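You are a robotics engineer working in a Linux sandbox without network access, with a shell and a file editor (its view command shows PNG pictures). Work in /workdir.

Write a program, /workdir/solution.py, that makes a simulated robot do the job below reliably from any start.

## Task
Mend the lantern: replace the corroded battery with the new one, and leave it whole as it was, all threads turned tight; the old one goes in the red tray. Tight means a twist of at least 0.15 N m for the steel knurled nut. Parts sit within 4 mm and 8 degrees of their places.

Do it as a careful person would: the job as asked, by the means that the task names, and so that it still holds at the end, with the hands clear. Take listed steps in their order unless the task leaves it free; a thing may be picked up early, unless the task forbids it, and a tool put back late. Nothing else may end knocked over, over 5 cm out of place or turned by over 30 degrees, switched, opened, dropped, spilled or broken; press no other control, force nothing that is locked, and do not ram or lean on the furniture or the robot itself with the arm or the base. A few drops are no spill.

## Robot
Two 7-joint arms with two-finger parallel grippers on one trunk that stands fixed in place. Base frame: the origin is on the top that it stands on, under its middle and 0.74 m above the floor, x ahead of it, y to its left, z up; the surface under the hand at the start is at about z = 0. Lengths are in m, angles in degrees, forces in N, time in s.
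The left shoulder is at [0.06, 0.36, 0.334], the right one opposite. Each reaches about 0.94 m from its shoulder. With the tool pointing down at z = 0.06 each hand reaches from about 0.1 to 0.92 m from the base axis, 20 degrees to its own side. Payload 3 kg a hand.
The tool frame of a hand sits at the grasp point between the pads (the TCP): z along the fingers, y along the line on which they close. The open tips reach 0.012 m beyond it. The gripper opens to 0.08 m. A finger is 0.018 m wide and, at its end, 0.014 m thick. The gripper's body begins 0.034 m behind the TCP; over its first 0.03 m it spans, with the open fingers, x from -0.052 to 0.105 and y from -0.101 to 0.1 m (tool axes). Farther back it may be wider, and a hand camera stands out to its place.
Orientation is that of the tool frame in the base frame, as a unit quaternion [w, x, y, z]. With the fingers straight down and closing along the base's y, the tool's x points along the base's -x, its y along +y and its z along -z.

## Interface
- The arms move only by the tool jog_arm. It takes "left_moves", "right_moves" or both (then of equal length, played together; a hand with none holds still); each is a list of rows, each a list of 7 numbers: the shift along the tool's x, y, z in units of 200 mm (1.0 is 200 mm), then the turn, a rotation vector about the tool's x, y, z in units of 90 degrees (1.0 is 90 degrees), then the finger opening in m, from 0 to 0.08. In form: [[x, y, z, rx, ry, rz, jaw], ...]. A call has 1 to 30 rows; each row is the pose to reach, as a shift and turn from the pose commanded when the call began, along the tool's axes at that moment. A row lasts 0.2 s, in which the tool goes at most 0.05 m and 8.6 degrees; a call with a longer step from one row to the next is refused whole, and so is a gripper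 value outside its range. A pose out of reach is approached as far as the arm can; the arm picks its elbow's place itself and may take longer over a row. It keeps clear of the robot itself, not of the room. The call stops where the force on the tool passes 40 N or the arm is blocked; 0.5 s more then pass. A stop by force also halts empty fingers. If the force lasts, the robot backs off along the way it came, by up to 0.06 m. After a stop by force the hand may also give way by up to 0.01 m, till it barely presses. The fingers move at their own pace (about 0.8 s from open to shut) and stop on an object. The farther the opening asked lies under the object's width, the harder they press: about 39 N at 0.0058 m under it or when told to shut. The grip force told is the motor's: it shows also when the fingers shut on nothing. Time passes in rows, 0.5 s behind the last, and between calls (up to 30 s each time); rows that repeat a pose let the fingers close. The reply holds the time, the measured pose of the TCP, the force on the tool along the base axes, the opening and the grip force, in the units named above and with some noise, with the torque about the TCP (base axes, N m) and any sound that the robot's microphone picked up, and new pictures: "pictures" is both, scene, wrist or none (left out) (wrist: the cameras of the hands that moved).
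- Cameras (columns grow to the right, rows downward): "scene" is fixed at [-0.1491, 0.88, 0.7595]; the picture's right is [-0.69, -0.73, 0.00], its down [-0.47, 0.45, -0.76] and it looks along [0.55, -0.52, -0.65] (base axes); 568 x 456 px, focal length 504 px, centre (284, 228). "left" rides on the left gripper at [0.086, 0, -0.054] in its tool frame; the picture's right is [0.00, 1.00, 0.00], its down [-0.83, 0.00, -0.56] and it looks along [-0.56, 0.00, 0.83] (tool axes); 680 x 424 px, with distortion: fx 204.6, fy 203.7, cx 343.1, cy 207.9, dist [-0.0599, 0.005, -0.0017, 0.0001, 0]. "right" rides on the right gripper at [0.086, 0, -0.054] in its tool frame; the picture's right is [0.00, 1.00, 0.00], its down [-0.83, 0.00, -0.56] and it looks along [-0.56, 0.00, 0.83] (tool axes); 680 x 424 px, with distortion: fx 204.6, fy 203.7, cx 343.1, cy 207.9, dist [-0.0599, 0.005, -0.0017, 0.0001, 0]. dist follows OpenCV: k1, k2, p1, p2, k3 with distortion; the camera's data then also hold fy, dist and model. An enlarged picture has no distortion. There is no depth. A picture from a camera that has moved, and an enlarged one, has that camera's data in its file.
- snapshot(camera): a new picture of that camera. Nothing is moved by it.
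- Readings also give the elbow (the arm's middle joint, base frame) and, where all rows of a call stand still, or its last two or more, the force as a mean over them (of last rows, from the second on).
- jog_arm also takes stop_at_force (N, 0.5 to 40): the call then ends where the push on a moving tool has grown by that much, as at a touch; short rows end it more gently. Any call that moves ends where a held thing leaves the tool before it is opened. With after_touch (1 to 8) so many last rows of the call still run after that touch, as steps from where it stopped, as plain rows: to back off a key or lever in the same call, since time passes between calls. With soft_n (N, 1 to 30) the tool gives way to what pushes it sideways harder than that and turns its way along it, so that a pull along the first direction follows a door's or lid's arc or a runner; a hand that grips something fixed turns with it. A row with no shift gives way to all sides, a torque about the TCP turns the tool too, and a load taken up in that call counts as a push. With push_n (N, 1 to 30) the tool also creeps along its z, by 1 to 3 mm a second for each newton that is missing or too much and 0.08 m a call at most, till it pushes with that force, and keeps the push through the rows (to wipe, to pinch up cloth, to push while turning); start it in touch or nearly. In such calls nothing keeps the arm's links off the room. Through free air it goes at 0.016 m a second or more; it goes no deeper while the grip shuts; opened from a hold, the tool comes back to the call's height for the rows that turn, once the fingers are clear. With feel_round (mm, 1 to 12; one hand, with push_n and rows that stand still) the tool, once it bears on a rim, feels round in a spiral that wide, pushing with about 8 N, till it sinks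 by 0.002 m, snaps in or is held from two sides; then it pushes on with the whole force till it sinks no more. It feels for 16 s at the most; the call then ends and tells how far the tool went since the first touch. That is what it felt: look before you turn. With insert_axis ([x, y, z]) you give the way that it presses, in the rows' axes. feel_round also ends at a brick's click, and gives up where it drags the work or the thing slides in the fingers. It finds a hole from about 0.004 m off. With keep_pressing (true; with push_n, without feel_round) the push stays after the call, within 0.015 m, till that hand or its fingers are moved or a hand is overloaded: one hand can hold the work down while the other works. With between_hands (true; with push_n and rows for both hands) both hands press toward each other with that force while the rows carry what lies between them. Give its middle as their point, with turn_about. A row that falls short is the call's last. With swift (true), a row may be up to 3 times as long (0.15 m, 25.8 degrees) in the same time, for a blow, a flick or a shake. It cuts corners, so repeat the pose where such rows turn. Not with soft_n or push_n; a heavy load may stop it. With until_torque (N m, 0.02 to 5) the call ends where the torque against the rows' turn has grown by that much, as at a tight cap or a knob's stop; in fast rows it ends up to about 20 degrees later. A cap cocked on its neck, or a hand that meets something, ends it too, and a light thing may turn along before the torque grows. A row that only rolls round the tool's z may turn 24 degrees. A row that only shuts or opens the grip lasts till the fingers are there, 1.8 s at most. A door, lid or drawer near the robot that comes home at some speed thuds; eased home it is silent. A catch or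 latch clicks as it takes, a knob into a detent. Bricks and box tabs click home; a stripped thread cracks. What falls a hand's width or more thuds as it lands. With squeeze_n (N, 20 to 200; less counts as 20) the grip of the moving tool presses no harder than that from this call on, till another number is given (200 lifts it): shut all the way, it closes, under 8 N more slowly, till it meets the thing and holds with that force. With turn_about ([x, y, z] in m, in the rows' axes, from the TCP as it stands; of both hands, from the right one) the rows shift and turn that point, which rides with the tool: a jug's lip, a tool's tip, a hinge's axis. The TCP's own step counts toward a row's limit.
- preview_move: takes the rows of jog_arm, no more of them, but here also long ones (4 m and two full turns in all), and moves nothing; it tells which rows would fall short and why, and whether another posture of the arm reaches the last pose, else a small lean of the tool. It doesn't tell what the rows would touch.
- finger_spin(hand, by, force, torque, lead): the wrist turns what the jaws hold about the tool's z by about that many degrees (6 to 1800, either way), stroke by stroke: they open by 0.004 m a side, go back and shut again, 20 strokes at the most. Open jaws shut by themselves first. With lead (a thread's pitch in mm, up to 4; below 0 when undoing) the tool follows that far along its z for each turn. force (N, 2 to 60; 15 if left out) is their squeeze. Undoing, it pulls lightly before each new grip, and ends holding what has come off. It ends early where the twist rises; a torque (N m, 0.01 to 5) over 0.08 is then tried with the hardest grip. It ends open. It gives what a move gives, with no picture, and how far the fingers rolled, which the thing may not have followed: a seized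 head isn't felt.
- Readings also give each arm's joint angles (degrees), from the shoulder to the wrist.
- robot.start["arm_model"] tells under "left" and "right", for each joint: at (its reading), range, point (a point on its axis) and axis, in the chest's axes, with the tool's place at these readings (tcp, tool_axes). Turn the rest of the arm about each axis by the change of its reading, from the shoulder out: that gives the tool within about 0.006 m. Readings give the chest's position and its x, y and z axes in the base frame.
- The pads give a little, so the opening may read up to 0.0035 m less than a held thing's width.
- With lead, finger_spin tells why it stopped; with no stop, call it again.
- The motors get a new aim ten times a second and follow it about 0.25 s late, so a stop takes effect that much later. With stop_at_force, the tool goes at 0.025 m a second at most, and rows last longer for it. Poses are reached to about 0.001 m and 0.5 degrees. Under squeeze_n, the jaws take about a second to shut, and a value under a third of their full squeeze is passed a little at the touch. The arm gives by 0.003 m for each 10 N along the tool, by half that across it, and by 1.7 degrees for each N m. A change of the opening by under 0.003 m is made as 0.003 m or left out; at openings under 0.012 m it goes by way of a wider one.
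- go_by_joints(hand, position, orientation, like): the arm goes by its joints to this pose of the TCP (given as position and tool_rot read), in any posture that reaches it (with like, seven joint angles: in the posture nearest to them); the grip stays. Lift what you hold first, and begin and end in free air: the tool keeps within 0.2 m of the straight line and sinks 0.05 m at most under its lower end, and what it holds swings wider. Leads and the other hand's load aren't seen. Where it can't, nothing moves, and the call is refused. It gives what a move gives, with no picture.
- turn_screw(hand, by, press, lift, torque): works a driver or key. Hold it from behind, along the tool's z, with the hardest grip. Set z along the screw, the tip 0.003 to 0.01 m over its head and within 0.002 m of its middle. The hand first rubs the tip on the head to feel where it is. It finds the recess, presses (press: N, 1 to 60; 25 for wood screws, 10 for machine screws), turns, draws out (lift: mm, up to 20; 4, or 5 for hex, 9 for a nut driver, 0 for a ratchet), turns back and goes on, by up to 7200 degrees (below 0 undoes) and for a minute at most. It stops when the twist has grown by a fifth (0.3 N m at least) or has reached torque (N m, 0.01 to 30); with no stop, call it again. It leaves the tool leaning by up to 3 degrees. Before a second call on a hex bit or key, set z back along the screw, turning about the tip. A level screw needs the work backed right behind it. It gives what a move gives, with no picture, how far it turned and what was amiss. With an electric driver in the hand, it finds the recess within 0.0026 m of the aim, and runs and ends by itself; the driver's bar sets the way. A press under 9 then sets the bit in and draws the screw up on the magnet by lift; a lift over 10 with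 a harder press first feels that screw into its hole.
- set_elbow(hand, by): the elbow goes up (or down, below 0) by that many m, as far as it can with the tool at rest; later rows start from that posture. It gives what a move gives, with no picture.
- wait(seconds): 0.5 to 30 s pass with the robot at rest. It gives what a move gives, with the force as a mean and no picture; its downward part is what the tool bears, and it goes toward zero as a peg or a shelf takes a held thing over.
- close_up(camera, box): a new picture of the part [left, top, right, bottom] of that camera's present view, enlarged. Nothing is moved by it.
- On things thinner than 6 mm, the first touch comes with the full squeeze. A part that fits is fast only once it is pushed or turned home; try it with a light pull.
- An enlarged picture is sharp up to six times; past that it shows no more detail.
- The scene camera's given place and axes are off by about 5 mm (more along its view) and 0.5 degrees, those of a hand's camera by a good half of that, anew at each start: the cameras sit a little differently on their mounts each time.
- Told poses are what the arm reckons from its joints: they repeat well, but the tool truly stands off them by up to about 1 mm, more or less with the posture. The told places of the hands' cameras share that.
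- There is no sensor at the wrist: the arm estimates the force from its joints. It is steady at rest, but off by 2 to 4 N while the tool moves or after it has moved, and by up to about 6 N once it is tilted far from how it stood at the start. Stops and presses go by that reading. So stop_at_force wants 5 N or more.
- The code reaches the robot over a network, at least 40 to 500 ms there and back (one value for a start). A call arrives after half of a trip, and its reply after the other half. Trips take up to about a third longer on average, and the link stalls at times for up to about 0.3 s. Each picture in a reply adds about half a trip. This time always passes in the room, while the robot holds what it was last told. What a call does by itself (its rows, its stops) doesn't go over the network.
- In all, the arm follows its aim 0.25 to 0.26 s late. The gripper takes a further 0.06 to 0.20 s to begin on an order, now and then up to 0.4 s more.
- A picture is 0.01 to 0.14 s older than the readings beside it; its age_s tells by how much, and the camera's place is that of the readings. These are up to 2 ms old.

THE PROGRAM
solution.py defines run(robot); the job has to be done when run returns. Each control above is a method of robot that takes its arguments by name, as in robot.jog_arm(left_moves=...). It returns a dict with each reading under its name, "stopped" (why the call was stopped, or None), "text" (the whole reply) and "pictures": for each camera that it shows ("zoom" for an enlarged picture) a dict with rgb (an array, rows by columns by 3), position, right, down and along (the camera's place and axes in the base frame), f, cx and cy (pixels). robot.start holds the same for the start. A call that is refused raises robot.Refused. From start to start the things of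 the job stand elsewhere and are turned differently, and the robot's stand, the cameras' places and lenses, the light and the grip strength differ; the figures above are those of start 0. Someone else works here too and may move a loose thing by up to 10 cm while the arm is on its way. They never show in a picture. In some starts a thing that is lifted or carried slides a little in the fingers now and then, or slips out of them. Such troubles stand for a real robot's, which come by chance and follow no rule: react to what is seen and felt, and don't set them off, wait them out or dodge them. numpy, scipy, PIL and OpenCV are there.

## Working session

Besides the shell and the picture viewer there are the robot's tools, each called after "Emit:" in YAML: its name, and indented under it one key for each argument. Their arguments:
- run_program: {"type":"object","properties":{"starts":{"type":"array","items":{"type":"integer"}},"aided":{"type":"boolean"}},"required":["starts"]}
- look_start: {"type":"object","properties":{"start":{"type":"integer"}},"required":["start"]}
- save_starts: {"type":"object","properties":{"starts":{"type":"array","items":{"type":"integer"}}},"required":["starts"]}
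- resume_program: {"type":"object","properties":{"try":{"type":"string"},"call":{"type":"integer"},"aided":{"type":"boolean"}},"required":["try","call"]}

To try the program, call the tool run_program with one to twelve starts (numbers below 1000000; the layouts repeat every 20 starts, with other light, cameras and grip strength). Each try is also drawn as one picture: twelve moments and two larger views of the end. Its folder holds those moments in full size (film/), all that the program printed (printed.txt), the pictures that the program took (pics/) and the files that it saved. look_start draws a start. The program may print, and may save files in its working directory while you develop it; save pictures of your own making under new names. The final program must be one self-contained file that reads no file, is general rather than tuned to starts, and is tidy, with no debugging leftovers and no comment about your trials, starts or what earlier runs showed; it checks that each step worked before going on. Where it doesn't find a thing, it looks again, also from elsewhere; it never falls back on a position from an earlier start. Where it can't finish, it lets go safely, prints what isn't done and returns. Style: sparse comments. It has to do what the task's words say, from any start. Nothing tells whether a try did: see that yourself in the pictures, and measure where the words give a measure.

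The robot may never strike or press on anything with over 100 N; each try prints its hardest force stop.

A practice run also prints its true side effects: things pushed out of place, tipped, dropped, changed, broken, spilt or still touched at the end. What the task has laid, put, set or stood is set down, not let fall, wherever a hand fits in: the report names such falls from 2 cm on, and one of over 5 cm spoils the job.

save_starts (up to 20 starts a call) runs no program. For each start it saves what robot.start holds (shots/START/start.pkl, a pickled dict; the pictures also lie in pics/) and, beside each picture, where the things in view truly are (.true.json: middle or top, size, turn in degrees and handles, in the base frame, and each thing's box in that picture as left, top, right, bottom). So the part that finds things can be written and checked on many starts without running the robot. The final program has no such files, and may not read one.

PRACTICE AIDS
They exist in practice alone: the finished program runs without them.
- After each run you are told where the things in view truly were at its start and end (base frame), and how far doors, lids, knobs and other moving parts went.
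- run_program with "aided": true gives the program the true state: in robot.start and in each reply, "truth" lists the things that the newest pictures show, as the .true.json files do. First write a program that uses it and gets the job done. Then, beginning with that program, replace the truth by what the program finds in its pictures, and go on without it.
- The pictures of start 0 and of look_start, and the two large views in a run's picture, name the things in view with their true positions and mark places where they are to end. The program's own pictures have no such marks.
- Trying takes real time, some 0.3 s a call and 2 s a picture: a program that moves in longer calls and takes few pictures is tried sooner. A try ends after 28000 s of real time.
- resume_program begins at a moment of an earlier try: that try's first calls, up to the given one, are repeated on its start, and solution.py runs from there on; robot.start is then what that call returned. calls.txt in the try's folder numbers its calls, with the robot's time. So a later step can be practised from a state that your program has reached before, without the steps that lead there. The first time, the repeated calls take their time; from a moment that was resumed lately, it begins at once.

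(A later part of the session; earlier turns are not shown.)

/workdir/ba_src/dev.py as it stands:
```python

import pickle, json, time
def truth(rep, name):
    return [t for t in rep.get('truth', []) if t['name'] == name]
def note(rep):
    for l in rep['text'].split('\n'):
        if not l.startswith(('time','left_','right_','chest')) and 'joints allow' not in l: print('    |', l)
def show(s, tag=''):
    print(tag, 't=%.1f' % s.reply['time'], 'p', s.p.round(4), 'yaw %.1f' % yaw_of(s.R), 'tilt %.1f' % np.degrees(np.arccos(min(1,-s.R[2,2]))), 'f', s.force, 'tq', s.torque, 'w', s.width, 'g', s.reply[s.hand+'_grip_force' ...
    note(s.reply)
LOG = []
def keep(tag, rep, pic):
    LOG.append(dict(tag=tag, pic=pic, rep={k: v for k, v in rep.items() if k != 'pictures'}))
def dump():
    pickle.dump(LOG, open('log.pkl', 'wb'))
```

```bash
cd /workdir && cat src/parts.py src/bench.py src/plan.py
```

```text
STUD, STUD_TOP, CLEAR = 43, 0.147, 0.162
THREAD, LEAD = 2160, 0.001
STROKE, GAIN = 40, 77.5
HOVER, NUT_OPENING, PUSH = 0.06, 0.029, 0.0105
PROBES = [turn('z', 360 * k / n)[:, 0] * radius for radius, n in ((0.0015, 6), (0.003, 12)) for k in range(n)]


def holes(colour, radius, z, xs=(-STUD, STUD)):
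    return [(colour, ring(x, radius, z)[::-1]) for x in xs]


def lamp(*profile):
    return lathe(0, *profile)[:, [0, 2, 1]] * [1, -1, 1] + [0, 0, 40.4]


BATTERY = Shape([('grey', box(23.45, 23.45, (0, 100), 1.9)), *[('steel', lathe(x, (3, 100), (3, 104.9))) for x in (-13, 13)]],
                [('red', patch((-21.1, -5), 19.1, 100))])
BODY = Shape([('orange', box(51.35, 28.75, (0, 78))), ('orange', lamp((23, 28.75), (37, 60.9))),
              ('dark', lamp((39.3, 60.9), (39.3, 74.9))),
              *[('steel', lathe(x, (2.95, 78), (2.95, 145.9), (2.45, 146.7))) for x in (-STUD, STUD)]],
             [('dark', patch((-24.4, 24.4), 24.4, 78)), ('red', patch((-37.8, -27.8), 20, 78))])
BRIDGE = Shape([('green', box(48.6, 10.05, (0, 12)))],
               holes('green', 3.6, 12) + holes('green', 4.6, 12, (-13, 13))
               + [('orange', patch(x, 4.1, 12)) for x in ((-39.1, -17.9), (17.9, 39.1))])
HOOD = Shape([('orange', box(52.75, 28.85, (0, 47)))], holes('orange', 4.25, 47))
HANDLE = Shape([('dark', box(51.8, 11.85, (0, 6))), ('dark', box(6.5, 39.5, (0, 6))),
                *[('dark', box(6.5, y, (6, 31))) for y in ((32.7, 39.5), (-39.5, -32.7))],
                ('dark', box(7.75, 41.8, (30.3, 43.9), 3.2))], holes('dark', 3.5, 6))
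NUT = Shape([('steel', lathe(0, (7.4, 0), (10.55, 2.65), (10.55, 14)))], holes('steel', 3.05, 14, (0,)))
TRAY = Shape([('red', np.vstack([box(65, 58, (0, 30)), box(58, 65, (0, 30)), box(63, 63, (0, 30))]))])
FILLING = Shape([('grey', box(42, 42, (0, 110)))])


class Part:
    """grip: the tool's pose on the part; seat: the part's pose on the lantern; pose: where it was last seen."""

    def __init__(self, name, shape, width=0.0, grip=(0.0, 0), seat=(0.0, 0.0), period=360):
        self.name, self.shape, self.width, self.period = name, shape, width, period
        self.grip = Pose(UP * grip[0], down(grip[1]))
        self.seat = standing(seat[0], 0, seat[1])
        self.opening = min(width + 0.022, 0.08)
        self.pose, self.slack = None, 0.0
        depth, sides = (0.086, (90, 0, 180, 270)) if shape is BATTERY else (grip[0], (grip[1], grip[1] + 180))
        self.grips = [self.grip] + [Pose(UP * depth, down(yaw, pitch)) for pitch in range(0, 51, 10) for yaw in sides]
        if shape is BODY:
            self.grips = [Pose(self.grip.p, down(90, pitch)) for pitch in range(25, 46, 5)]

    @property
    def proud(self):
        """How far above its seat a nut stands, slack degrees from tight."""
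        return np.clip(self.slack, 0, THREAD) / 360 * LEAD


@lru_cache
def joined(*parts):
    def moved(items, part):
        return [(colour, points + part.seat.p * 1000) for colour, points in items]
    return Shape([item for part in parts for item in moved(part.shape.pieces, part)])


def hand_shape(opening):
    y = opening * 500
    pad = box(9.5, (y, y + 14.5), (-9, 12))
    knuckle = np.vstack([box(9.5, (y + 4, y + 14.5), (-9, -8)), box(11, (y + 12, y + 26), (-24, -22))])
    root = box(12, (y + 2, y + 27), (-38, -23))
    fingers = [piece * [1, side, 1] for piece in (pad, knuckle, root) for side in (1, -1)]
    return Shape([('grey', piece) for piece in (*fingers, box((-30, 22), 100, (-90, -36)))])


@lru_cache
def hand_points(opening):
    """The hand's underside in the tool frame."""
    y = opening / 2
    plates = [((0, s * (y + 0.007)), (0.009, 0.007), 0.012) for s in (1, -1)]
    plates += [((0, s * (y + 0.017)), (0.009, 0.009), -0.01) for s in (1, -1)]
    plates += [((0, 0), (0.027, 0.103), -0.036), ((-0.04, 0), (0.012, 0.018), -0.045), ((0.085, 0), (0.028, 0.02), -0.043),
               ((0, 0), (0.045, 0.045), -0.09), ((-0.04, 0.04), (0.03, 0.03), -0.118), ((0, 0), (0.055, 0.055), -0.16),
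               ((0, 0), (0.055, 0.055), -0.24)]
    spaced = [[np.linspace(c - h, c + h, int(h / 0.011) + 2) for c, h in zip(centre, half)] + [[z]]
              for centre, half, z in plates]
    return np.vstack([np.stack(np.meshgrid(*axes), -1).reshape(-1, 3) for axes in spaced])


class Bench:
    """Heights of all that stands on the bench, carved from where the pictures show its bare top."""
    CELL, LEVEL, LEVELS = 0.005, 0.01, 28

    def __init__(self, views, shoulder, known):
        self.cells = grid(shoulder[:2] + [0.3, 0.0], (0.36, 0.55), self.CELL, 0.0)
        self.height = np.full(self.cells.shape[:2], self.LEVELS * self.LEVEL, np.float32)
        for z in np.arange(self.LEVELS)[::-1] * self.LEVEL:
            self.height[np.max([lookup(v.bare, v.project(self.cells + UP * z)) for v in views], 0) > 0.55] = z
        explained = np.max([self.cover(*thing) for thing in known], 0) > 0
        near = ndimage.binary_dilation(explained, iterations=14)
        explained[near] |= ~np.any([v.unhidden(self.cells[near], known) for v in views], 0)
        self.height[ndimage.distance_transform_edt(~explained) < 4] = 0
        from_column = np.linalg.norm((self.cells - shoulder)[..., :2], axis=2)
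        self.height[from_column < 0.11] = self.LEVEL
        self.height[from_column < 0.075] = self.LEVELS * self.LEVEL

    def index(self, points):
        ij = np.round((points[..., :2] - self.cells[0, 0, :2]) / self.CELL).astype(int)
        return tuple(np.moveaxis(np.clip(ij, 0, np.array(self.height.shape) - 1), -1, 0))

    def cover(self, shape, pose):
        height = np.zeros_like(self.height)
        for _, points in shape.pieces:
            corners = pose.place(points / 1000)
            piece = np.zeros_like(height)
            outline = cv2.convexHull(np.stack(self.index(corners)[::-1], -1).astype(np.int32))
            cv2.fillConvexPoly(piece, outline, float(corners[:, 2].max()))
            height = np.maximum(height, piece)
        return height

    def room(self, things):
        """A function that tells how far each point is from anything as high as itself."""
        height = np.max([self.height, *[self.cover(*thing) for thing in things]], 0)
        levels = np.arange(self.LEVELS + 3) * self.LEVEL
        gaps = np.array([cv2.distanceTransform((height <= max(z - 0.006, 0.001)).astype(np.uint8), cv2.DIST_L2, 5)
                         for z in levels]).clip(0, 40) * self.CELL - self.CELL / 2

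        def gap(points):
            level = np.clip(points[..., 2] / self.LEVEL, 0, len(levels) - 1).astype(int)
            return gaps[(level, *self.index(points))].min(-1)
        return gap


def cramp(room):
    return 1000 * np.maximum(0.03 - room, 0) ** 2


class Scene:
    """What is known of the things, and the choice of places and grips with room for the arm."""
    SPARE = 0.008

    def __init__(self, arm):
        self.arm, self.bench = arm, None
        self.body = Part('lantern', BODY, 0.016, (0.162, 90))
        self.old = Part('corroded battery', BATTERY, 0.047, (0.0995, 0), (0, 0.005))
        self.new = Part('new battery', BATTERY, 0.047, (0.0995, 0), (0, 0.005))
        self.bridge = Part('contact bridge', BRIDGE, 0.0194, (0.0145, 0), (0, 0.105), 180)
        self.hood = Part('hood', HOOD, 0.058, (0.04, 0), (0, 0.078), 180)
        self.handle = Part('handle', HANDLE, 0.016, (0.038, 90), (0, 0.125), 180)
        self.nuts = [Part('nut', NUT, 0.022, (0.016, 0), (x * STUD / 1000, 0.131), 12) for x in (-1, 1)]
        self.tray = Part('red tray', TRAY, period=90)
        self.mounted = [self.old, self.bridge, self.hood, self.handle, *self.nuts]
        self.parts = [self.body, *self.mounted, self.new, self.tray]
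        self.whole = joined(self.body, self.hood, self.handle, *self.nuts)

    def things(self, *without):
        return [(part.shape, part.pose) for part in self.parts if part.pose and part not in without]

    def put_lantern(self, pose):
        for part in self.mounted:
            part.pose = pose @ (self.body.pose.inverse() @ part.pose if part.pose else part.seat)
        self.body.pose = pose

    def seat(self, part):
        return (self.body.pose @ part.seat).raised(part.proud)

    def seated(self, part):
        off = self.seat(part).inverse() @ part.pose
        return part in self.mounted and np.linalg.norm(off.p) < 0.0035 and off.R[2, 2] > 0.998

    def in_tray(self, part):
        return np.abs(self.tray.pose.local(part.pose.p)[:2]).max() < 0.045

    def room(self, *without):
        return self.bench.room(self.things(*without))

    def clearance(self, gap, p, R, opening):
        return np.minimum(gap(p[..., None, :] + hand_points(opening) @ R.T), gap(self.arm.forearm(p, R)))

    def spots(self, shape, grips, gap, places, yaws):
        """Poses of the shape at which all its grips are in reach, with the room that shape and arm have there."""
        found = []
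        for yaw in yaws:
            R = turn('z', yaw)
            free = places[gap(places[:, None]) > 0.01]
            free = free[np.all([self.arm.reaches(free + R @ grip.p, R @ grip.R, self.SPARE) for grip, _ in grips], 0)]
            rooms = np.min([gap(free[:, None] + shape.cloud @ R.T)]
                           + [self.clearance(gap, free + R @ grip.p, R @ grip.R, opening) for grip, opening in grips], 0)
            found += [(Pose(p, R), room) for p, room in zip(free, rooms) if room > 0.006]
        return found

    def parking(self, part, grips):
        """A free place on the bench, near the lantern."""
        gap = self.bench.room([*self.things(part), (FILLING, self.tray.pose)])
        places = self.bench.cells[::2, ::2].reshape(-1, 3)
        found = self.spots(part.shape, [(grip, part.opening) for grip in grips], gap, places, range(0, 360, 20))
        if not found:
            raise Trouble(f'no free place for the {part.name}')
        return min(found, key=lambda f: cramp(f[1]) + np.linalg.norm(f[0].p - self.body.pose.p)
                   + 0.0003 * abs(wrap(f[0].yaw - part.pose.yaw)))[0]

    def best_grip(self, part, grips, gap, *other_poses):
        """Of the grips, the earliest with room for the arm, and its cost."""
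        costs = []
        for k, grip in enumerate(grips):
            tools = [(pose @ grip).backed(back) for pose in (part.pose, *other_poses) for back in (0, HOVER)]
            if not all(self.arm.reaches(tool.p, tool.R, 0.004 * (grip is not part.grip)) for tool in tools):
                costs.append(np.inf)
                continue
            room = min(self.clearance(gap, tool.p, tool.R, part.opening) for tool in tools)
            costs.append(cramp(room) + 0.001 * k + 0.6 * (grip is not part.grip) if room > 0.002 else np.inf)
        return grips[np.argmin(costs)], min(costs)

    def work_place(self, hold):
        """Where the upright hand reaches the whole lantern, with a free way there."""
        gap, start = self.room(self.body, *self.mounted), self.body.pose
        grips = [(hold, self.body.opening)] + [(part.seat @ part.grip, part.opening) for part in (self.old, self.handle)]
        grips += [(nut.seat @ nut.grip.turned(side * STROKE), NUT_OPENING) for nut in self.nuts for side in (-1, 1)]
        places = grid(start.p + [0.08, 0, 0], (0.14, 0.2), 0.01, 0.0).reshape(-1, 3)
        found = self.spots(self.whole, grips, gap, places, start.yaw + np.arange(-60, 61, 10))

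        def own_cost(pose, room):
            return cramp(room) + np.linalg.norm(pose.p - start.p) + 0.0005 * abs(wrap(pose.yaw - start.yaw))

        best = (np.inf, None)
        for pose, room in sorted(found, key=lambda f: own_cost(*f))[:400]:
            if own_cost(pose, room) > best[0]:
                break
            way = np.array([gap((tool @ hold.inverse()).place(self.whole.cloud))
                            for tool in self.arm.steps([start @ hold, pose @ hold], 0.015)])
            fetch = self.best_grip(self.new, self.new.grips, self.bench.room([(BODY, pose)]))[1]
            best = min(best, (own_cost(pose, room) + np.mean(cramp(way)) + cramp(2 * way.min()) + fetch, pose),
                       key=lambda b: b[0])
        if best[1] is None:
            raise Trouble('no free place to work on the lantern')
        return best[1]

    def tray_place(self, hold):
        """The tool's pose that stands the old battery in the tray, leaning no more than reach demands."""
        gap, best = self.room(self.old), (np.inf, None)
        places = self.tray.pose.place(grid((0, 0), (0.02, 0.02), 0.01, 0.004).reshape(-1, 3))
        outward = turn('z', heading(self.tray.pose.p - self.arm.shoulder))[:, 1]
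        for lean in range(0, 17, 2):
            for yaw in range(0, 360, 15):
                R = spin(outward * np.radians(lean)) @ turn('z', yaw)
                lowest = (BATTERY.corners @ R.T)[:, 2].min()
                tools = places + R @ hold.p - UP * lowest
                costs = (cramp(self.clearance(gap, tools, R @ hold.R, self.old.opening)) + 0.01 * lean
                         + np.linalg.norm(places - self.tray.pose.p, axis=1) + 0.0001 * abs(wrap(yaw - self.old.pose.yaw)))
                costs[~self.arm.reaches(tools, R @ hold.R, self.SPARE)] = np.inf
                best = min(best, (costs.min(), Pose(tools[costs.argmin()], R @ hold.R)), key=lambda b: b[0])
        if best[1] is None:
            raise Trouble('the tray is out of reach')
        return best[1]
```

```bash
cd /workdir && cat src/look.py src/job.py
```

```text
class Watcher(Scene):
    """Keeps the scene up to date with the left hand's camera."""
    HIGH = 0.33

    def __init__(self, robot):
        super().__init__(Arm(robot, 'left'))
        self.robot, self.lens, self.missing = robot, Lens(), []
        self.wide = View(robot.start['pictures']['left'], self.lens)
        self.eye = self.arm.tool.inverse() @ self.wide.told
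        self.area = self.arm.shoulder * [1, 1, 0] + [0.2, 0.05, 0]

    def picture(self, *things):
        """The hand camera's view, enlarged on the things if any are given."""
        hand = [(hand_shape(self.arm.width), self.arm.tool)]
        if not things:
            return View(self.robot.snapshot(camera='left')['pictures']['left'], self.lens, hand)
        self.wide.told, size = self.arm.tool @ self.eye, self.wide.size
        uv = np.clip(self.wide.project(np.vstack([pose.place(shape.corners) for shape, pose in things])), 0, size)
        half = size * np.clip(np.max((np.ptp(uv, axis=0) + 40) / size), 0.2, 0.95) / 2
        middle = np.clip((uv.min(0) + uv.max(0)) / 2, half, size - half)
        box = np.concatenate([middle - half, middle + half]).round().astype(int).tolist()
        return View(self.robot.close_up(camera='left', box=box)['pictures']['zoom'], self.lens, hand)

    def look_from(self, tool, *things):
        self.arm.go(self.arm.aim.at_least(self.HIGH), tool, arc=True)
        return self.picture(*things)

    def lose(self, part):
        self.missing.append(part)
        raise Trouble(f'the {part.name} is not where it was')

    def survey(self):
        stands = ((0.28, 0.22, 0.33, 30, 25), (0.3, -0.06, 0.33, -15, 25), (0.41, 0.04, 0.36, -175, 0))
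        views = [self.look_from(Pose(self.arm.shoulder * [1, 1, 0] + [x, y, z], down(yaw, pitch)))
                 for x, y, z, yaw, pitch in stands]
        ground = grid(self.area + [0.04, 0, 0], (0.15, 0.3), 0.005, 0.0)
        self.lens.cast = np.nanmedian([lookup(chroma(v.smooth), v.project(ground), np.nan) for v in views], (0, 1, 2)) - BENCH
        for part in (self.body, self.new, self.tray):
            if not self.spot(part, views[:2], self.area, (0.2, 0.33)):
                self.find(part)
            elif part is self.body:
                self.put_lantern(fit(self.whole, part.pose, views, reach=0.006, calibrate=True)[0])
        self.bench = Bench(views, self.arm.shoulder, self.things())

    def spot(self, part, views, centre, half):
        """Search the views for a part that stands on the bench."""
        along = [self.body, *self.mounted] if part is self.body else [part]
        shape = joined(*along) if along[1:] else part.shape
        pose, share = search(shape, views, centre, half, self.things(*along), part.period)
        if share < 0.4:
            return False
        if part is self.body:
            self.put_lantern(pose)
        else:
            change = wrap(pose.yaw - part.pose.yaw) if part.pose else 0.0
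            part.pose = pose.turned(wrap(change, part.period) - change)
        return True

    def find(self, part):
        """Look for a part from above, ever farther round its last place."""
        centre = part.pose.p * [1, 1, 0] if part.pose else self.area
        away = (centre - self.arm.shoulder) * [1, 1, 0]
        above = centre + away * (np.clip(0.0, 0.34 / np.linalg.norm(away) - 1, 0.5 / np.linalg.norm(away) - 1)) + UP * self.HIGH
        for half, yaws in ((0.12, (-90, -165)), (0.16, (0, 75)), (0.32, (30, -60, -165))):
            field = (Shape([('grey', box(half * 1000, half * 1000, (0, 100)))]), Pose(centre))
            views = [self.look_from(Pose(above, down(heading(away) + yaw)), field) for yaw in yaws]
            if self.spot(part, views, centre, (half, half)):
                return
        raise Trouble(f'the {part.name} is nowhere to be seen')

    def watch(self):
        """Notice if the bare bench shows where a thing should stand."""
        view = self.picture()
        for part in (self.new, self.tray, self.hood):
            if part not in self.mounted and part.pose.p[2] < 0.01:
                points = part.pose.place(part.shape.from_above[0])
                shown = view.inside(view.project(points)) & view.unhidden(points, self.things(part))
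                if shown.mean() > 0.5 and lookup(view.bare, view.project(points[shown])).mean() > 0.5:
                    self.lose(part)

    def fit_lantern(self, view, *guesses):
        shell = [part for part in (self.hood, self.handle) if part in self.mounted]
        shape = joined(self.body, *shell) if shell else BODY
        pose, share = best_fit(shape, guesses or around(self.body.pose), view, others=self.things(self.body, *shell))
        if share < 0.35:
            self.lose(self.body)
        self.put_lantern(pose)

    def see(self, part):
        """Measure the part's place anew, from near by."""
        on_lantern = part is self.body or part in self.mounted
        view = self.picture((part.shape, part.pose), *[(BODY, self.body.pose)] * on_lantern)
        if on_lantern:
            self.fit_lantern(view)
        if part is not self.body:
            pose, share = best_fit(part.shape, around(part.pose), view, others=self.things(part))
            if share < 0.4:
                self.lose(part)
            part.pose = Pose(pose.p, part.pose.R) if part in self.nuts else pose
        if part is self.new:
            part.pose = max((part.pose.turned(k) for k in (0, 90, 180, 270)),
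                            key=lambda pose: likeness(BATTERY, pose.R, pose.p[None], [view])[0])

    def see_on_studs(self, part):
        """Whether a part that fell is on the lantern, at its seat or stuck above it."""
        seat = self.seat(part)
        view = self.picture((part.shape, seat), (BODY, self.body.pose))
        guesses = [seat.raised(height) for height in np.arange(0, min(STUD_TOP - seat.p[2], 0.075) + 0.004, 0.006)]
        pose, share = best_fit(part.shape, guesses, view, STUCK, self.things(part))
        if share > 0.45:
            part.pose = pose
        return share > 0.45


class Job(Watcher):
    def __init__(self, robot):
        super().__init__(robot)
        self.held = self.hold = self.sighted = self.home = None
        self.tight = []

    def travel(self, goal):
        """Up, across and down to the goal, high enough to pass over everything."""
        start, cloud = self.arm.aim, hand_points(self.arm.jaw)
        if self.held:
            cloud = np.vstack([cloud, self.hold.place(self.held.shape.cloud)])
        gap = self.room(self.held)

        def room(tool, sag=0.0):
            return gap(np.vstack([tool.place(cloud), self.arm.forearm(tool.p, tool.R)]) - UP * sag)

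        wanted = np.clip(min(room(start), room(goal)), 0.012, 0.025)
        lowest = min(start.p[2], goal.p[2])
        if np.linalg.norm((goal.p - start.p)[:2]) > 0.04:
            lowest = max(lowest, 0.115 - (cloud @ goal.R[2]).min())
        for z in np.arange(lowest, max(lowest, 0.42) + 0.001, 0.01):
            way = [start.at_least(z), goal.at_least(z)]
            if min(room(tool, 0.008) for tool in self.arm.steps(way, 0.015, arc=True)) >= wanted:
                break
        self.arm.go(*way, goal, arc=True)
        if self.held:
            self.held.pose = self.arm.tool @ self.hold

    def calibrate(self):
        views = []
        for yaw, z in ((-90, 0.25), (0, 0.21), (90, 0.25), (180, 0.22)):
            self.travel(self.body.pose @ Pose([0, 0, z], down(yaw)))
            views.append(self.picture((self.whole, self.body.pose)))
            if yaw == -90:
                self.fit_lantern(views[0])
        self.put_lantern(fit(self.whole, self.body.pose, views, calibrate=True)[0])

    def approach(self, part, grip, opening):
        self.arm.jaw = opening
        self.travel((part.pose @ grip).backed(HOVER))
        before = part.pose
        self.see(part)
        if before.apart(part.pose)[1] > 20:
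            raise Trouble(f'the {part.name} stands turned')
        tool = part.pose @ grip
        self.arm.go(tool.backed(HOVER - 0.015))
        if self.arm.go(tool, step=0.004, stop_at_force=7):
            raise Trouble(f'the hand met something at the {part.name}')

    def close_on(self, part):
        self.arm.grip(0.0)
        if not self.holds(part):
            raise Trouble(f'no grip on the {part.name}')

    def holds(self, part):
        return self.arm.jaw == 0 and -0.005 < self.arm.width - part.width < 0.003

    def take(self, part, grip):
        self.close_on(part)
        off = (part.pose @ grip).local(self.arm.tool.p)
        self.held, self.hold = part, Pose(-off * [1, 0, 1]) @ grip.inverse()

    def sight(self):
        """Note how the part looks in the fingers, to tell later how far it slid."""
        view = self.picture((self.held.shape, self.held.pose))
        tool = view.told @ self.eye.inverse()
        doubt = np.kron(np.eye(2), tool.R) @ np.diag([0.003, 0.001, 0.003, 0.01, 0.02, 0.01])
        self.sighted = tool.inverse() @ fit(self.held.shape, tool @ self.hold, [view], doubt, self.things(self.held))[0]

    def see_hold(self):
        """Correct the hold for a slide, and measure the lantern in the same picture."""
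        part, pose = self.held, self.arm.tool @ self.hold
        view = self.picture((part.shape, pose), (BODY, self.body.pose))
        tool = view.told @ self.eye.inverse()
        before = tool @ self.sighted
        now, share = best_fit(part.shape, [before.raised(-drop) for drop in (0, 0.004, 0.008, 0.012)], view, SLID,
                              self.things(part), 0.003)
        if share < 0.45:
            raise Trouble(f'the {part.name} has shifted in the fingers')
        slide = Pose((now.p - before.p) @ tool.R)
        self.hold, self.sighted = slide @ self.hold, slide @ self.sighted
        part.pose = tool @ self.hold
        self.fit_lantern(view)

    def lower(self, tool, force=6):
        """Down till the load bears; returns by how much the tool stays above its goal."""
        self.arm.go(tool.raised(-0.004), step=0.0025, stop_at_force=force)
        return self.arm.tool.p[2] - tool.p[2]

    def open(self, part):
        self.held = None
        self.arm.grip(NUT_OPENING if part in self.nuts and part in self.mounted else part.opening)

    def let_go(self, part):
        self.open(part)
        self.arm.go(self.arm.aim.backed(HOVER), step=0.02)
        self.see(part)

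    def carry_lantern(self, goal=None):
        """By its handle and just off the bench; with no goal, to where the upright hand reaches it."""
        grip, cost = self.best_grip(self.body, self.body.grips, self.room(self.body, *self.mounted), *[goal] * bool(goal))
        if cost == np.inf:
            raise Trouble('no grip on the lantern is in reach')
        self.approach(self.body, grip, self.body.opening)
        self.watch()
        self.home = self.home or self.body.pose
        goal = goal or self.work_place(grip)
        self.take(self.body, grip)
        self.arm.go(self.arm.aim.raised(0.011), step=0.004)
        self.arm.go((goal @ grip).raised(0.011), step=0.012)
        self.lower(goal @ grip)
        self.put_lantern(goal)
        self.let_go(self.body)

    def at_nut(self, nut, angle=0.0):
        return (standing(*nut.pose.p[:2], self.seat(nut).p[2], self.body.pose.yaw) @ nut.grip).turned(angle)

    def wind(self, nut, degrees):
        nut.slack = min(nut.slack + degrees, THREAD)
        nut.pose = standing(*nut.pose.p[:2], self.seat(nut).p[2], self.body.pose.yaw)

    def follow(self, nut, angles):
        """See how far the lantern has turned about the nut; the angles are guesses."""
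        pivot, before = Pose(nut.pose.p), self.body.pose
        self.fit_lantern(self.picture((BODY, before), (HANDLE, self.handle.pose)),
                         *[pivot.turned(angle) @ pivot.inverse() @ before for angle in angles])
        return wrap(self.body.pose.yaw - before.yaw)

    def spin_nut(self, nut, sign, strokes):
        """Quick strokes on a nut that runs free; a sign above 0 undoes."""
        self.arm.go(self.at_nut(nut, -sign * STROKE), jaw=NUT_OPENING)
        rows, swing = [], sign * np.linspace(-STROKE, STROKE, 5)
        for _ in range(strokes):
            for angle in swing:
                rows.append((self.at_nut(nut, angle), 0.0))
                self.wind(nut, sign * GAIN / len(swing))
            rows += [(self.at_nut(nut, angle), NUT_OPENING) for angle in swing[::-1]]
        self.arm.jog(rows)
        self.follow(nut, (0, 6 * sign))

    def wrench(self, nut, sign, steps):
        """A slow stroke that presses the lantern to the bench, whose friction then sets the twist.

        Returns whether the nut took the lantern along under the full push.
        """
        self.arm.go(self.at_nut(nut, -sign * STROKE), jaw=NUT_OPENING)
        self.close_on(nut)
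        height, firm = self.arm.tool.p[2], False
        self.arm.go(self.arm.aim.raised(-PUSH), step=0.004, pressing=True)
        self.follow(nut, (0,))
        for _ in range(steps):
            self.arm.go(self.arm.aim.turned(sign * 10), pressing=True)
            followed = self.follow(nut, (0, 5 * sign, 10 * sign))
            self.wind(nut, sign * 10 - followed)
            sunk = height - self.arm.tool.p[2] > 0.003
            firm = sign * followed > 5 and self.arm.load > 17 and not sunk
            if sunk or sign * followed > 5:
                break
        self.arm.go(self.arm.aim.raised(PUSH - 0.001), step=0.004, pressing=True)
        self.open(nut)
        return firm

    def unscrew(self, nut):
        nut.pose = Pose(nut.pose.p, self.body.pose.R)
        self.approach(nut, nut.grip, NUT_OPENING)
        if nut.slack < 30 and self.wrench(nut, 1, 4) and self.wrench(nut, 1, 4):
            raise Trouble('a nut is seized')
        for _ in range(16):
            if nut.slack >= THREAD:
                self.arm.go(self.at_nut(nut))
                self.take(nut, nut.grip)
                if not self.arm.go(self.arm.aim.raised(0.006), step=0.001, stop_at_force=6):
                    return
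                self.open(nut)
            self.spin_nut(nut, 1, 3)
        raise Trouble('a nut does not come off')

    def screw_on(self, nut):
        while nut.slack > GAIN:
            self.spin_nut(nut, -1, int(min(3, nut.slack // GAIN)))
        while nut.slack > -720:
            if self.wrench(nut, -1, 8):
                nut.slack = 0
                self.tight.append(nut)
                self.arm.go(self.at_nut(nut))
                return
        nut.slack = THREAD
        raise Trouble('a nut does not turn tight')

    def take_off(self, part):
        if part in self.nuts:
            self.unscrew(part)
        else:
            self.approach(part, part.grip, part.opening)
            self.take(part, part.grip)
        self.mounted.remove(part)
        self.arm.go(self.arm.aim.raised(CLEAR - (self.arm.aim @ self.hold).p[2]), step=0.006)
        part.pose = self.arm.tool @ self.hold
        self.watch()

    def set_down(self, tool, floor=0.0):
        part, pose = self.held, tool @ self.hold
        self.travel(tool.raised(0.04))
        if floor:
            self.see(self.tray)
        if not -0.004 < self.lower(tool) < 0.024:
            raise Trouble(f'the {part.name} does not reach the bench')
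        part.pose = standing(*pose.p[:2], floor, pose.yaw)
        self.let_go(part)

    def park(self, part):
        self.set_down(self.parking(part, [self.hold.inverse(), part.grip]) @ self.hold.inverse())

    def pick_up(self, part):
        """Where the plain grip is out of reach, first bring the part to where it is not."""
        for _ in range(3):
            if part in self.nuts:
                grips = [part.grip.turned(wrap(k * side)) for k in range(0, 181, 20) for side in (1, -1)]
                part.pose = part.pose @ self.best_grip(part, grips, self.room(part))[0] @ part.grip.inverse()
            grip, cost = self.best_grip(part, part.grips, self.room(part))
            if cost == np.inf:
                break
            self.approach(part, grip, part.opening)
            self.take(part, grip)
            if grip is part.grip:
                self.sight()
            self.arm.go(self.arm.aim.raised(0.02), step=0.006)
            if grip is part.grip:
                return
            self.park(part)
        raise Trouble(f'no grip on the {part.name} is in reach')

    def put_on(self, part):
        """Over the studs and down; where it catches on an edge, feel round for the way in."""
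        def at(height, shift=np.zeros(3)):
            return self.seat(part).raised(height) @ Pose(shift) @ self.hold.inverse()

        clear = CLEAR - self.seat(part).p[2]
        self.travel(at(clear + 0.022) if part in self.nuts else at(clear) @ Pose([-0.045, 0, 0]))
        self.see_hold()
        self.arm.go(at(clear))
        left = self.lower(at(0))
        for k, shift in enumerate([np.zeros(3), *PROBES]):
            if left < 0.0025:
                break
            self.arm.go(self.arm.aim.raised(0.003))
            if k == 0:
                self.see_hold()
            self.arm.go(at(self.arm.aim.p[2] - at(0).p[2], shift))
            left = self.lower(at(0, shift), 9)
        if abs(left) > 0.0035:
            raise Trouble(f'the {part.name} does not go home')
        part.pose = self.seat(part)
        self.mounted.append(part)

    def remove(self, part):
        if part in self.mounted:
            self.take_off(part)
            if part is not self.old:
                self.park(part)
        if part is self.old and not self.in_tray(part):
            if not self.held:
                self.pick_up(part)
            self.set_down(self.tray_place(self.hold.inverse()), 0.004)

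    def refit(self, part):
        if part in self.mounted and not self.seated(part):
            self.remove(part)
        if part not in self.mounted:
            self.pick_up(part)
            self.put_on(part)
            self.open(part)
        else:
            self.approach(part, part.grip, NUT_OPENING if part in self.nuts else part.opening)
        if part in self.nuts and part not in self.tight:
            self.screw_on(part)
        self.let_go(part)
        if not self.seated(part):
            raise Trouble(f'the {part.name} is off its place')

    def free_hand(self):
        """Set down what the hand still holds, and leave the things."""
        part = self.held
        if part and part not in self.mounted:
            pose = self.arm.tool @ self.hold
            if part is self.body:
                self.put_lantern(standing(*pose.p[:2], 0, pose.yaw))
            else:
                part.pose = pose
            if not self.holds(part):
                self.missing.append(part)
            elif part is self.body:
                self.lower(part.pose @ self.hold.inverse())
            else:
                return self.park(part)
        self.held = None
        self.arm.go(self.arm.tool, pressing=True)
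        self.arm.grip(max(self.arm.jaw, min(self.arm.width + 0.008, 0.08)))
        self.arm.go(self.arm.aim.backed(0.04), step=0.01)

    def recover(self):
        self.free_hand()
        while self.missing:
            part = self.missing[0]
            if part in self.mounted:
                self.mounted.remove(part)
            if part not in (self.body, self.tray) and np.linalg.norm((part.pose.p - self.seat(part).p)[:2]) < 0.06:
                self.arm.jaw = part.opening
                self.travel(self.seat(part).raised(HOVER).at_least(CLEAR - 0.05) @ part.grip)
                if self.see_on_studs(part):
                    self.mounted.append(part)
            if part not in self.mounted:
                self.find(part)
            self.missing = [other for other in self.missing if other is not part]

    def persist(self, step, *args):
        for attempt in range(7, -1, -1):
            try:
                if attempt < 7:
                    self.recover()
                return step(*args)
            except (Trouble, self.robot.Refused) as trouble:
                if not attempt:
                    raise Trouble(trouble)

    def work(self):
        Arm(self.robot, 'right').go(Pose([0.45, -0.12, 0.40], down(30)), arc=True)
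        self.persist(self.survey)
        self.persist(self.carry_lantern)
        self.persist(self.calibrate)
        for part in (*self.nuts, self.handle, self.hood, self.bridge, self.old):
            self.persist(self.remove, part)
        for part in (self.new, self.bridge, self.hood, self.handle, *self.nuts[::-1]):
            self.persist(self.refit, part)
        self.persist(self.carry_lantern, self.home)
        self.arm.go(self.arm.aim.at_least(self.HIGH))


def run(robot):
    job = Job(robot)
    try:
        job.work()
    except (Trouble, robot.Refused) as trouble:
        print('Not done:', trouble)
        try:
            job.free_hand()
        except (Trouble, robot.Refused) as trouble:
            print('The hand is not free:', trouble)
```

```bash
cd /workdir && cat dev.py src/trace.py tv.sh tn.sh; ls runs | tail -30; ls runs/020_start2 | head; ls runs/020_start2/pics | wc -l
```

```text
import json, pickle, glob, sys, time
for f in ('motion','camera','shape','parts','bench','plan','look','job'): exec(open(f'/workdir/src/{f}.py').read())
from PIL import Image
np.set_printoptions(precision=4,suppress=True,linewidth=200)
def loadpic(path):
    d=json.load(open(path.replace('.png','.json'))); d['rgb']=np.array(Image.open(path).convert('RGB')); return d
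def draw(view, items, others=(), scale=1, crop=None, spacing=3):
    im=cv2.resize(view.rgb.astype(np.uint8),None,fx=scale,fy=scale,interpolation=cv2.INTER_CUBIC)
    allp=[]
    for shape,pose in items:
        P,_,_=shape.outline(pose,view,spacing,[*others,*[i for i in items if i[0] is not shape or i[1] is not pose]])
        uv=(view.project(P)+0.5)*scale-0.5; allp.append(uv)
        for u,v in uv: cv2.circle(im,(int(round(u*8)),int(round(v*8))),4,(0,255,255),-1,cv2.LINE_AA,3)
    if crop:
        a=np.vstack(allp)
        if len(a):
            lo=np.maximum(a.min(0)-crop,0).astype(int); hi=(a.max(0)+crop).astype(int); im=im[lo[1]:hi[1],lo[0]:hi[0]]
    return im
def sheet(ims,out,cols=3,w=600,h=420,labels=None):
    M=np.zeros((h*((len(ims)+cols-1)//cols),w*cols,3),np.uint8)
    for k,im in enumerate(ims):
        s=min(w/im.shape[1],h/im.shape[0]); im=cv2.resize(im,(int(im.shape[1]*s),int(im.shape[0]*s)),interpolation=cv2.INTER_AREA if s<1 else cv2.INTER_CUBIC).copy()
        if labels: cv2.putText(im,str(labels[k]),(3,14),0,0.45,(255,255,0),1,cv2.LINE_AA)
        M[k//cols*h:k//cols*h+im.shape[0],k%cols*w:k%cols*w+im.shape[1]]=im
    Image.fromarray(M).save(out)
def onto(shape,P):
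    d=shape.b-shape.a; t=np.clip(np.einsum('pek,ek->pe',P[:,None]-shape.a,d)/np.sum(d*d,1),0,1)
    Q=shape.a+t[...,None]*d; k=np.argmin(np.sum((Q-P[:,None])**2,2),1); return Q[np.arange(len(P)),k]
def dimfit(make,dims,free,groups,calibrate=True,stages=(0.002,0.002,0.001,0.001,0.0005,0.0005,0,0),sig=3.0):
    """groups: [pose,views,doubt,others]"""
    dims=dict(dims); nd=len(free); mounts=[]
    for g in groups:
        if not any(g[1][0].lens.mount is m for m in mounts): mounts.append(g[1][0].lens.mount)
    for reach in stages:
        S=make(**dims); Sd=[make(**{**dims,k:dims[k]+0.05}) for k in free]
        prior=np.concatenate([np.full(nd,sig)]+[MOUNT if calibrate else np.full(6,1e-9)]*len(mounts)+[g[2] for g in groups]); n=len(prior)
        H=np.eye(n); gr=np.zeros(n); st=[]
        for gi,(pose,views,doubt,others) in enumerate(groups):
            mi=[i for i,m in enumerate(mounts) if m is views[0].lens.mount][0]
            for v in views:
                scale=v.focal[0]/np.linalg.norm(pose.place(S.corners.mean(0))-v.camera().p); span=int(np.clip(reach*scale,2,30))
                P,ac,ti=S.outline(pose,v,3,others(pose) if callable(others) else others)
                if len(P)<5: continue
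                uv=v.project(P); off,w=nearest_edges(v,uv,ac,ti,span); Pl=pose.local(P)
                J=np.zeros((len(P),n))
                for k in range(nd): J[:,k]=np.sum((v.project(pose.place(onto(Sd[k],Pl)))-uv)*ac,1)/0.05
                for k,d in enumerate(np.eye(6)*1e-5):
                    J[:,nd+6*mi+k]=np.sum((v.project(P,d)-uv)*ac,1)*1e5
                    J[:,nd+6*len(mounts)+6*gi+k]=np.sum((v.project(pose.nudged(d).place(Pl))-uv)*ac,1)*1e5
                J*=prior; W=w/(1+(off/(0.35*span))**2)/span
                H+=J.T@(J*W[:,None]); gr+=J.T@(off*W); st.append((round(float(np.mean((w>0)&(abs(off)<1))),2),round(float(np.median(abs(off[w>0]))),2)))
        step=np.linalg.solve(H,gr)*prior
        for k,name in enumerate(free): dims[name]+=step[k]
        for mi,m in enumerate(mounts): m+=step[nd+6*mi:nd+6*mi+6]
        for gi,g in enumerate(groups): o=nd+6*len(mounts)+6*gi; g[0]=g[0].nudged(step[o:o+6])
    sd=np.sqrt(np.diag(np.linalg.inv(H)))*prior
    print({k:(round(float(dims[k]),2),round(float(sd[i]),2)) for i,k in enumerate(free)}); print(st)
    for m in mounts: print('mount',m)
    for g in groups: print('  pose',g[0].p,round(g[0].yaw,2),round(tilt(g[0]),2))
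    return dims
def shape_by(name):
    sc=Scene(None)
    if name in ('WHOLE','LIDDED','HOODED'): return joined(*[sc.body,sc.hood,sc.handle,*sc.nuts][:{'WHOLE':5,'LIDDED':3,'HOODED':2}[name]])
    return globals()[name]
def load_fit(run,f):
    lens=Lens(); lens.mount=f['mount'].copy(); lens.cast=f['cast']
    V=[]
    for c,h in zip(f['views'],f['hands']):
        path=pic_path(run,c)
        V.append(View(loadpic(path),lens,[(hand_shape(h[0]),Pose(h[1],h[2]))]))
    return shape_by(f['shape']),Pose(*f['out']),V,[(shape_by(n),Pose(p,R)) for n,p,R in f['others']]
def show_fits(items,cols=3,hand=False,w=680,h=424):
    ims=[];labels=[]
    for run,call,*k in items:
        run='runs/'+run; F=[f for f in pickle.load(open(run+'/fits.pkl','rb')) if f['call']==call]
        f=F[k[0] if k else -1]; S,P,V,O=load_fit(run,f); v=V[-1]
        im=draw(v,[(S,P)],O,spacing=7)
        if hand:
            hs,hp=v.hidden_by[0]; v.hidden_by=[]
            for u,w_ in v.project(hs.outline(hp,v,7)[0]): cv2.circle(im,(int(u),int(w_)),1,(255,255,0),-1)
        ims.append(im); labels.append(f"{run[5:]} {call} {f['shape']} {f['share']:.2f}")
    sheet(ims,'v/m.png',cols,w,h,labels)
def pic_path(run,c):
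    calls=[int(l.split()[0]) for l in open(run+'/calls.txt') if l.split()[-1] in ('snapshot','close_up')]
    files=sorted((p for p in glob.glob(run+'/pics/*.png') if '/000_' not in p),key=lambda p:int(p.split('/')[-1].split('_')[0]))
    return files[calls.index(c)]
def tilt(p): return np.degrees(np.arccos(np.clip(p.R[2,2],-1,1)))
class FakeRobot:
    def __init__(s,k): s.start=pickle.load(open(f'/workdir/shots/{k%20}/start.pkl','rb'))
def snaps(run): return [int(l.split()[0]) for l in open(run+'/calls.txt') if l.split()[-1]=='snapshot']
def replay_survey(run):
    run='runs/'+run; job=Job(FakeRobot(int(run.split('start')[1])))
    calls=snaps(run)[:3]; it=iter(calls)
    def look_from(tool,*things): return View(loadpic(pic_path(run,next(it))),job.lens,[(hand_shape(0.08),tool)])
    job.look_from=look_from; job.survey(); return job
def map_image(job,things=None,scale=3):
    b=job.bench; h=np.max([b.height,*[b.cover(*t) for t in (job.things() if things is None else things)]],0)
    im=cv2.applyColorMap((np.sqrt(h/0.28)*255).clip(0,255).astype(np.uint8),cv2.COLORMAP_VIRIDIS)[...,::-1]; im[h==0]=235
    im=cv2.resize(im[::-1,::-1].copy(),None,fx=scale,fy=scale,interpolation=cv2.INTER_NEAREST)
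    def px(p): i,j=b.index(np.array([*p[:2],0.])); return (int((h.shape[1]-1-j+.5)*scale),int((h.shape[0]-1-i+.5)*scale))
    cv2.circle(im,px(job.arm.shoulder),int(0.31/b.CELL*scale),(255,0,0),1)
    return im,px


import pickle, json, time, traceback, sys
TR = open('trace.txt', 'w', buffering=1)
def tr(*a): print(*a, file=TR)
np.set_printoptions(precision=4, suppress=True, linewidth=200)
STATE = dict(n=0, t=0, truth={}, job=None, pic=0, fits=[])
WATCH = ('orange lantern', 'new battery', 'lantern hood', 'lantern handle', 'steel knurled nut', 'red tray', 'corroded', 'contact', 'leaflet', 'red bolt', 'long valve', 'blue gauge')
def tilt_of(R): return np.degrees(np.arccos(np.clip(R[2, 2], -1, 1)))
class Proxy:
    def __init__(s, robot): s._r = robot; s.start = robot.start; s.Refused = robot.Refused
    def __getattr__(s, name):
        f = getattr(s._r, name)
        def call(**kw):
            rep = f(**kw); STATE['n'] += 1; STATE['t'] = rep.get('time', STATE['t'])
            extra = [l for l in rep['text'].split('\n') if not l.startswith(('time', 'left_', 'right_', 'chest')) and 'joints allow' not in l and l.strip()]
            opts = {k: v for k, v in kw.items() if not k.endswith('moves')}
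            if name in ('snapshot', 'close_up'):
                STATE['pic'] = STATE['n']; STATE['last'] = list(rep['pictures'].values())[0]
                tr('  #%d %s' % (STATE['n'], name), opts.get('box', ''))
            elif 'left_position' in rep:
                w, x, y, z = rep['left_tool_rot']; R = Rotation.from_quat([x, y, z, w]).as_matrix()
                tr('  #%d t%.0f %s%d' % (STATE['n'], STATE['t'], name[:3], len(kw.get('left_moves', []))), opts or '', rep['left_position'], 'yaw %.1f tilt %.1f' % (wrap(yaw_of(R)), 180 - tilt_of(R)), 'f', rep['left_ft_force'], 'tz', rep['left_ft_torque'][2], 'w', rep['left_width'], ('STOP ' + str(rep['stopped'])[:60]) if rep['stopped'] else '', ' | '.join(l for l in extra if not l.startswith('stopped')))
            else: tr('  #%d %s' % (STATE['n'], name), ' | '.join(extra))
            if name in ('snapshot', 'close_up'):
                now = {}
                for t in rep.get('truth', []):
                    if any(k in t['name'] for k in WATCH) and 'centre' in t: now.setdefault(t['name'], []).append((*t['centre'], t['yaw'], t['tilt']))
                    new = [e for e in v if e not in STATE['truth'].get(k, [])[-3:]]
                    if new: tr('      T', k, *new); STATE['truth'][k] = STATE['truth'].get(k, [])[-2:] + new if k in ('leaflet', 'steel knurled nut') else new
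            return rep
        return call
def shape_name(shape):
    return next((k for k, v in globals().items() if v is shape), {6: 'HOODED', 11: 'LIDDED', 13: 'WHOLE'}.get(len(shape.pieces), 'OTHER'))
_fit = fit
def note_fit(by, shape, pose, out, share, views, others, calibrate=False):
    tr('    fit', shape_name(shape), by, out.p, 'yaw %.1f tilt %.1f' % (out.yaw, tilt_of(out.R)), 'moved', (1000 * (out.p - pose.p)).round(1), '%.1f' % wrap(out.yaw - pose.yaw), 'share %.2f' % share, ('mount %s' % (views[0].lens.mount * 1000).round(1)) if calibrate else '')
    STATE['fits'].append(dict(call=STATE['n'], by=by, shape=shape_name(shape), start=(pose.p, pose.R), out=(out.p, out.R), share=share, mount=views[0].lens.mount.copy(), cast=views[0].lens.cast.copy(),
                              others=[(shape_name(s), p.p, p.R) for s, p in others], views=[getattr(v, 'call', None) for v in views], hands=[getattr(v, 'hand', None) for v in views]))
def fit(shape, pose, views, *a, **kw):
    out, share = _fit(shape, pose, views, *a, **kw)
    by = sys._getframe(1).f_code.co_name
    if by not in ('search', '_best_fit', 'best_fit'): note_fit(by, shape, pose, out, share, views, kw.get('others', a[1] if len(a) > 1 else ()), kw.get('calibrate'))
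    return out, share
_best_fit = best_fit
def best_fit(shape, guesses, view, *a, **kw):
    out, share = _best_fit(shape, guesses, view, *a, **kw)
    note_fit(sys._getframe(1).f_code.co_name, shape, guesses[0], out, share, [view], kw.get('others', a[1] if len(a) > 1 else ()))
    return out, share
_search = search
def search(shape, *a, **kw):
    out, share = _search(shape, *a, **kw)
    tr('    search', shape_name(shape), out and (out.p, round(out.yaw, 1)), 'share %.2f' % share)
    return out, share
def traced(name):
    f = getattr(Job, name)
    def g(self, *a, **kw):
        if name != 'picture': tr(name.upper(), *[x.name for x in a if isinstance(x, Part)], 't%.0f' % STATE['t'])
        out = f(self, *a, **kw)
        if name == 'picture': out.call = STATE['n']; out.hand = (self.arm.width, self.arm.tool.p, self.arm.tool.R)
        return out
    setattr(Job, name, g)
for _n in 'wrench picture survey calibrate carry_lantern take_off park pick_up put_on screw_on set_down find recover free_hand see_on_studs remove refit'.split():
    if hasattr(Job, _n): traced(_n)
_see_hold = Job.see_hold
def _sh(self):
    before = self.hold
    _see_hold(self)
    tr('    slide', ((self.hold.p - before.p) * 1000).round(1))
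Job.see_hold = _sh
_init = Job.__init__
def _i(self, robot): _init(self, robot); STATE['job'] = self
Job.__init__ = _i
_tinit = Exception.__init__
def _t(self, *a): _tinit(self, *a); tr('!!', type(self).__name__, *a); print('!! #%d' % STATE['n'], str(a[0])[:60])
Trouble.__init__ = _t
_run = run
def run(robot):
    try: _run(Proxy(robot))
    except Exception: tr(traceback.format_exc()); print(traceback.format_exc()[-600:])
    finally:
        pickle.dump(STATE['fits'], open('fits.pkl', 'wb')); print('t=%.0f calls=%d' % (STATE['t'], STATE['n']))
#!/bin/sh
# tv.sh run_start from-pattern nlines
grep -v "T \(leaflet\|red bolt\|long\|blue\)" /workdir/runs/$1/trace.txt | awk -v p="$2" '$0 ~ p {f=1} f' | head -${3:-60} | cut -c1-${4:-190}
#!/bin/sh
# tn.sh run_start from to [width]
grep -v "T \(leaflet\|red bolt\|long\|blue\)" /workdir/runs/$1/trace.txt | awk -v a="$2" -v b="$3" '$1 ~ /^#[0-9]+$/ {n=substr($1,2)+0} n>=a && n<=b' | sed "s/stopped in row \([0-9]*\) (left hand): //; s/{'stop_at_force': \([0-9]*\)}/sf\1/; s/ tz [-0-9.]*//; s/the force on the tool changed/touch/" | cut -c1-${4:-170}
014_start1
014_start8
015_start0
015_start1
015_start8
016_start0
016_start2
016_start3
016_start4
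016_start5
016_start6
016_start7
016_start9
017_start5
018_start5
019_start1
019_start3
020_start0
020_start10
020_start11
020_start12
020_start13
020_start14
020_start15
020_start2
020_start4
020_start6
020_start8
020_start9
021_start12
calls.txt
film
film.png
fits.pkl
pics
printed.txt
solution.py
trace.txt
142
```

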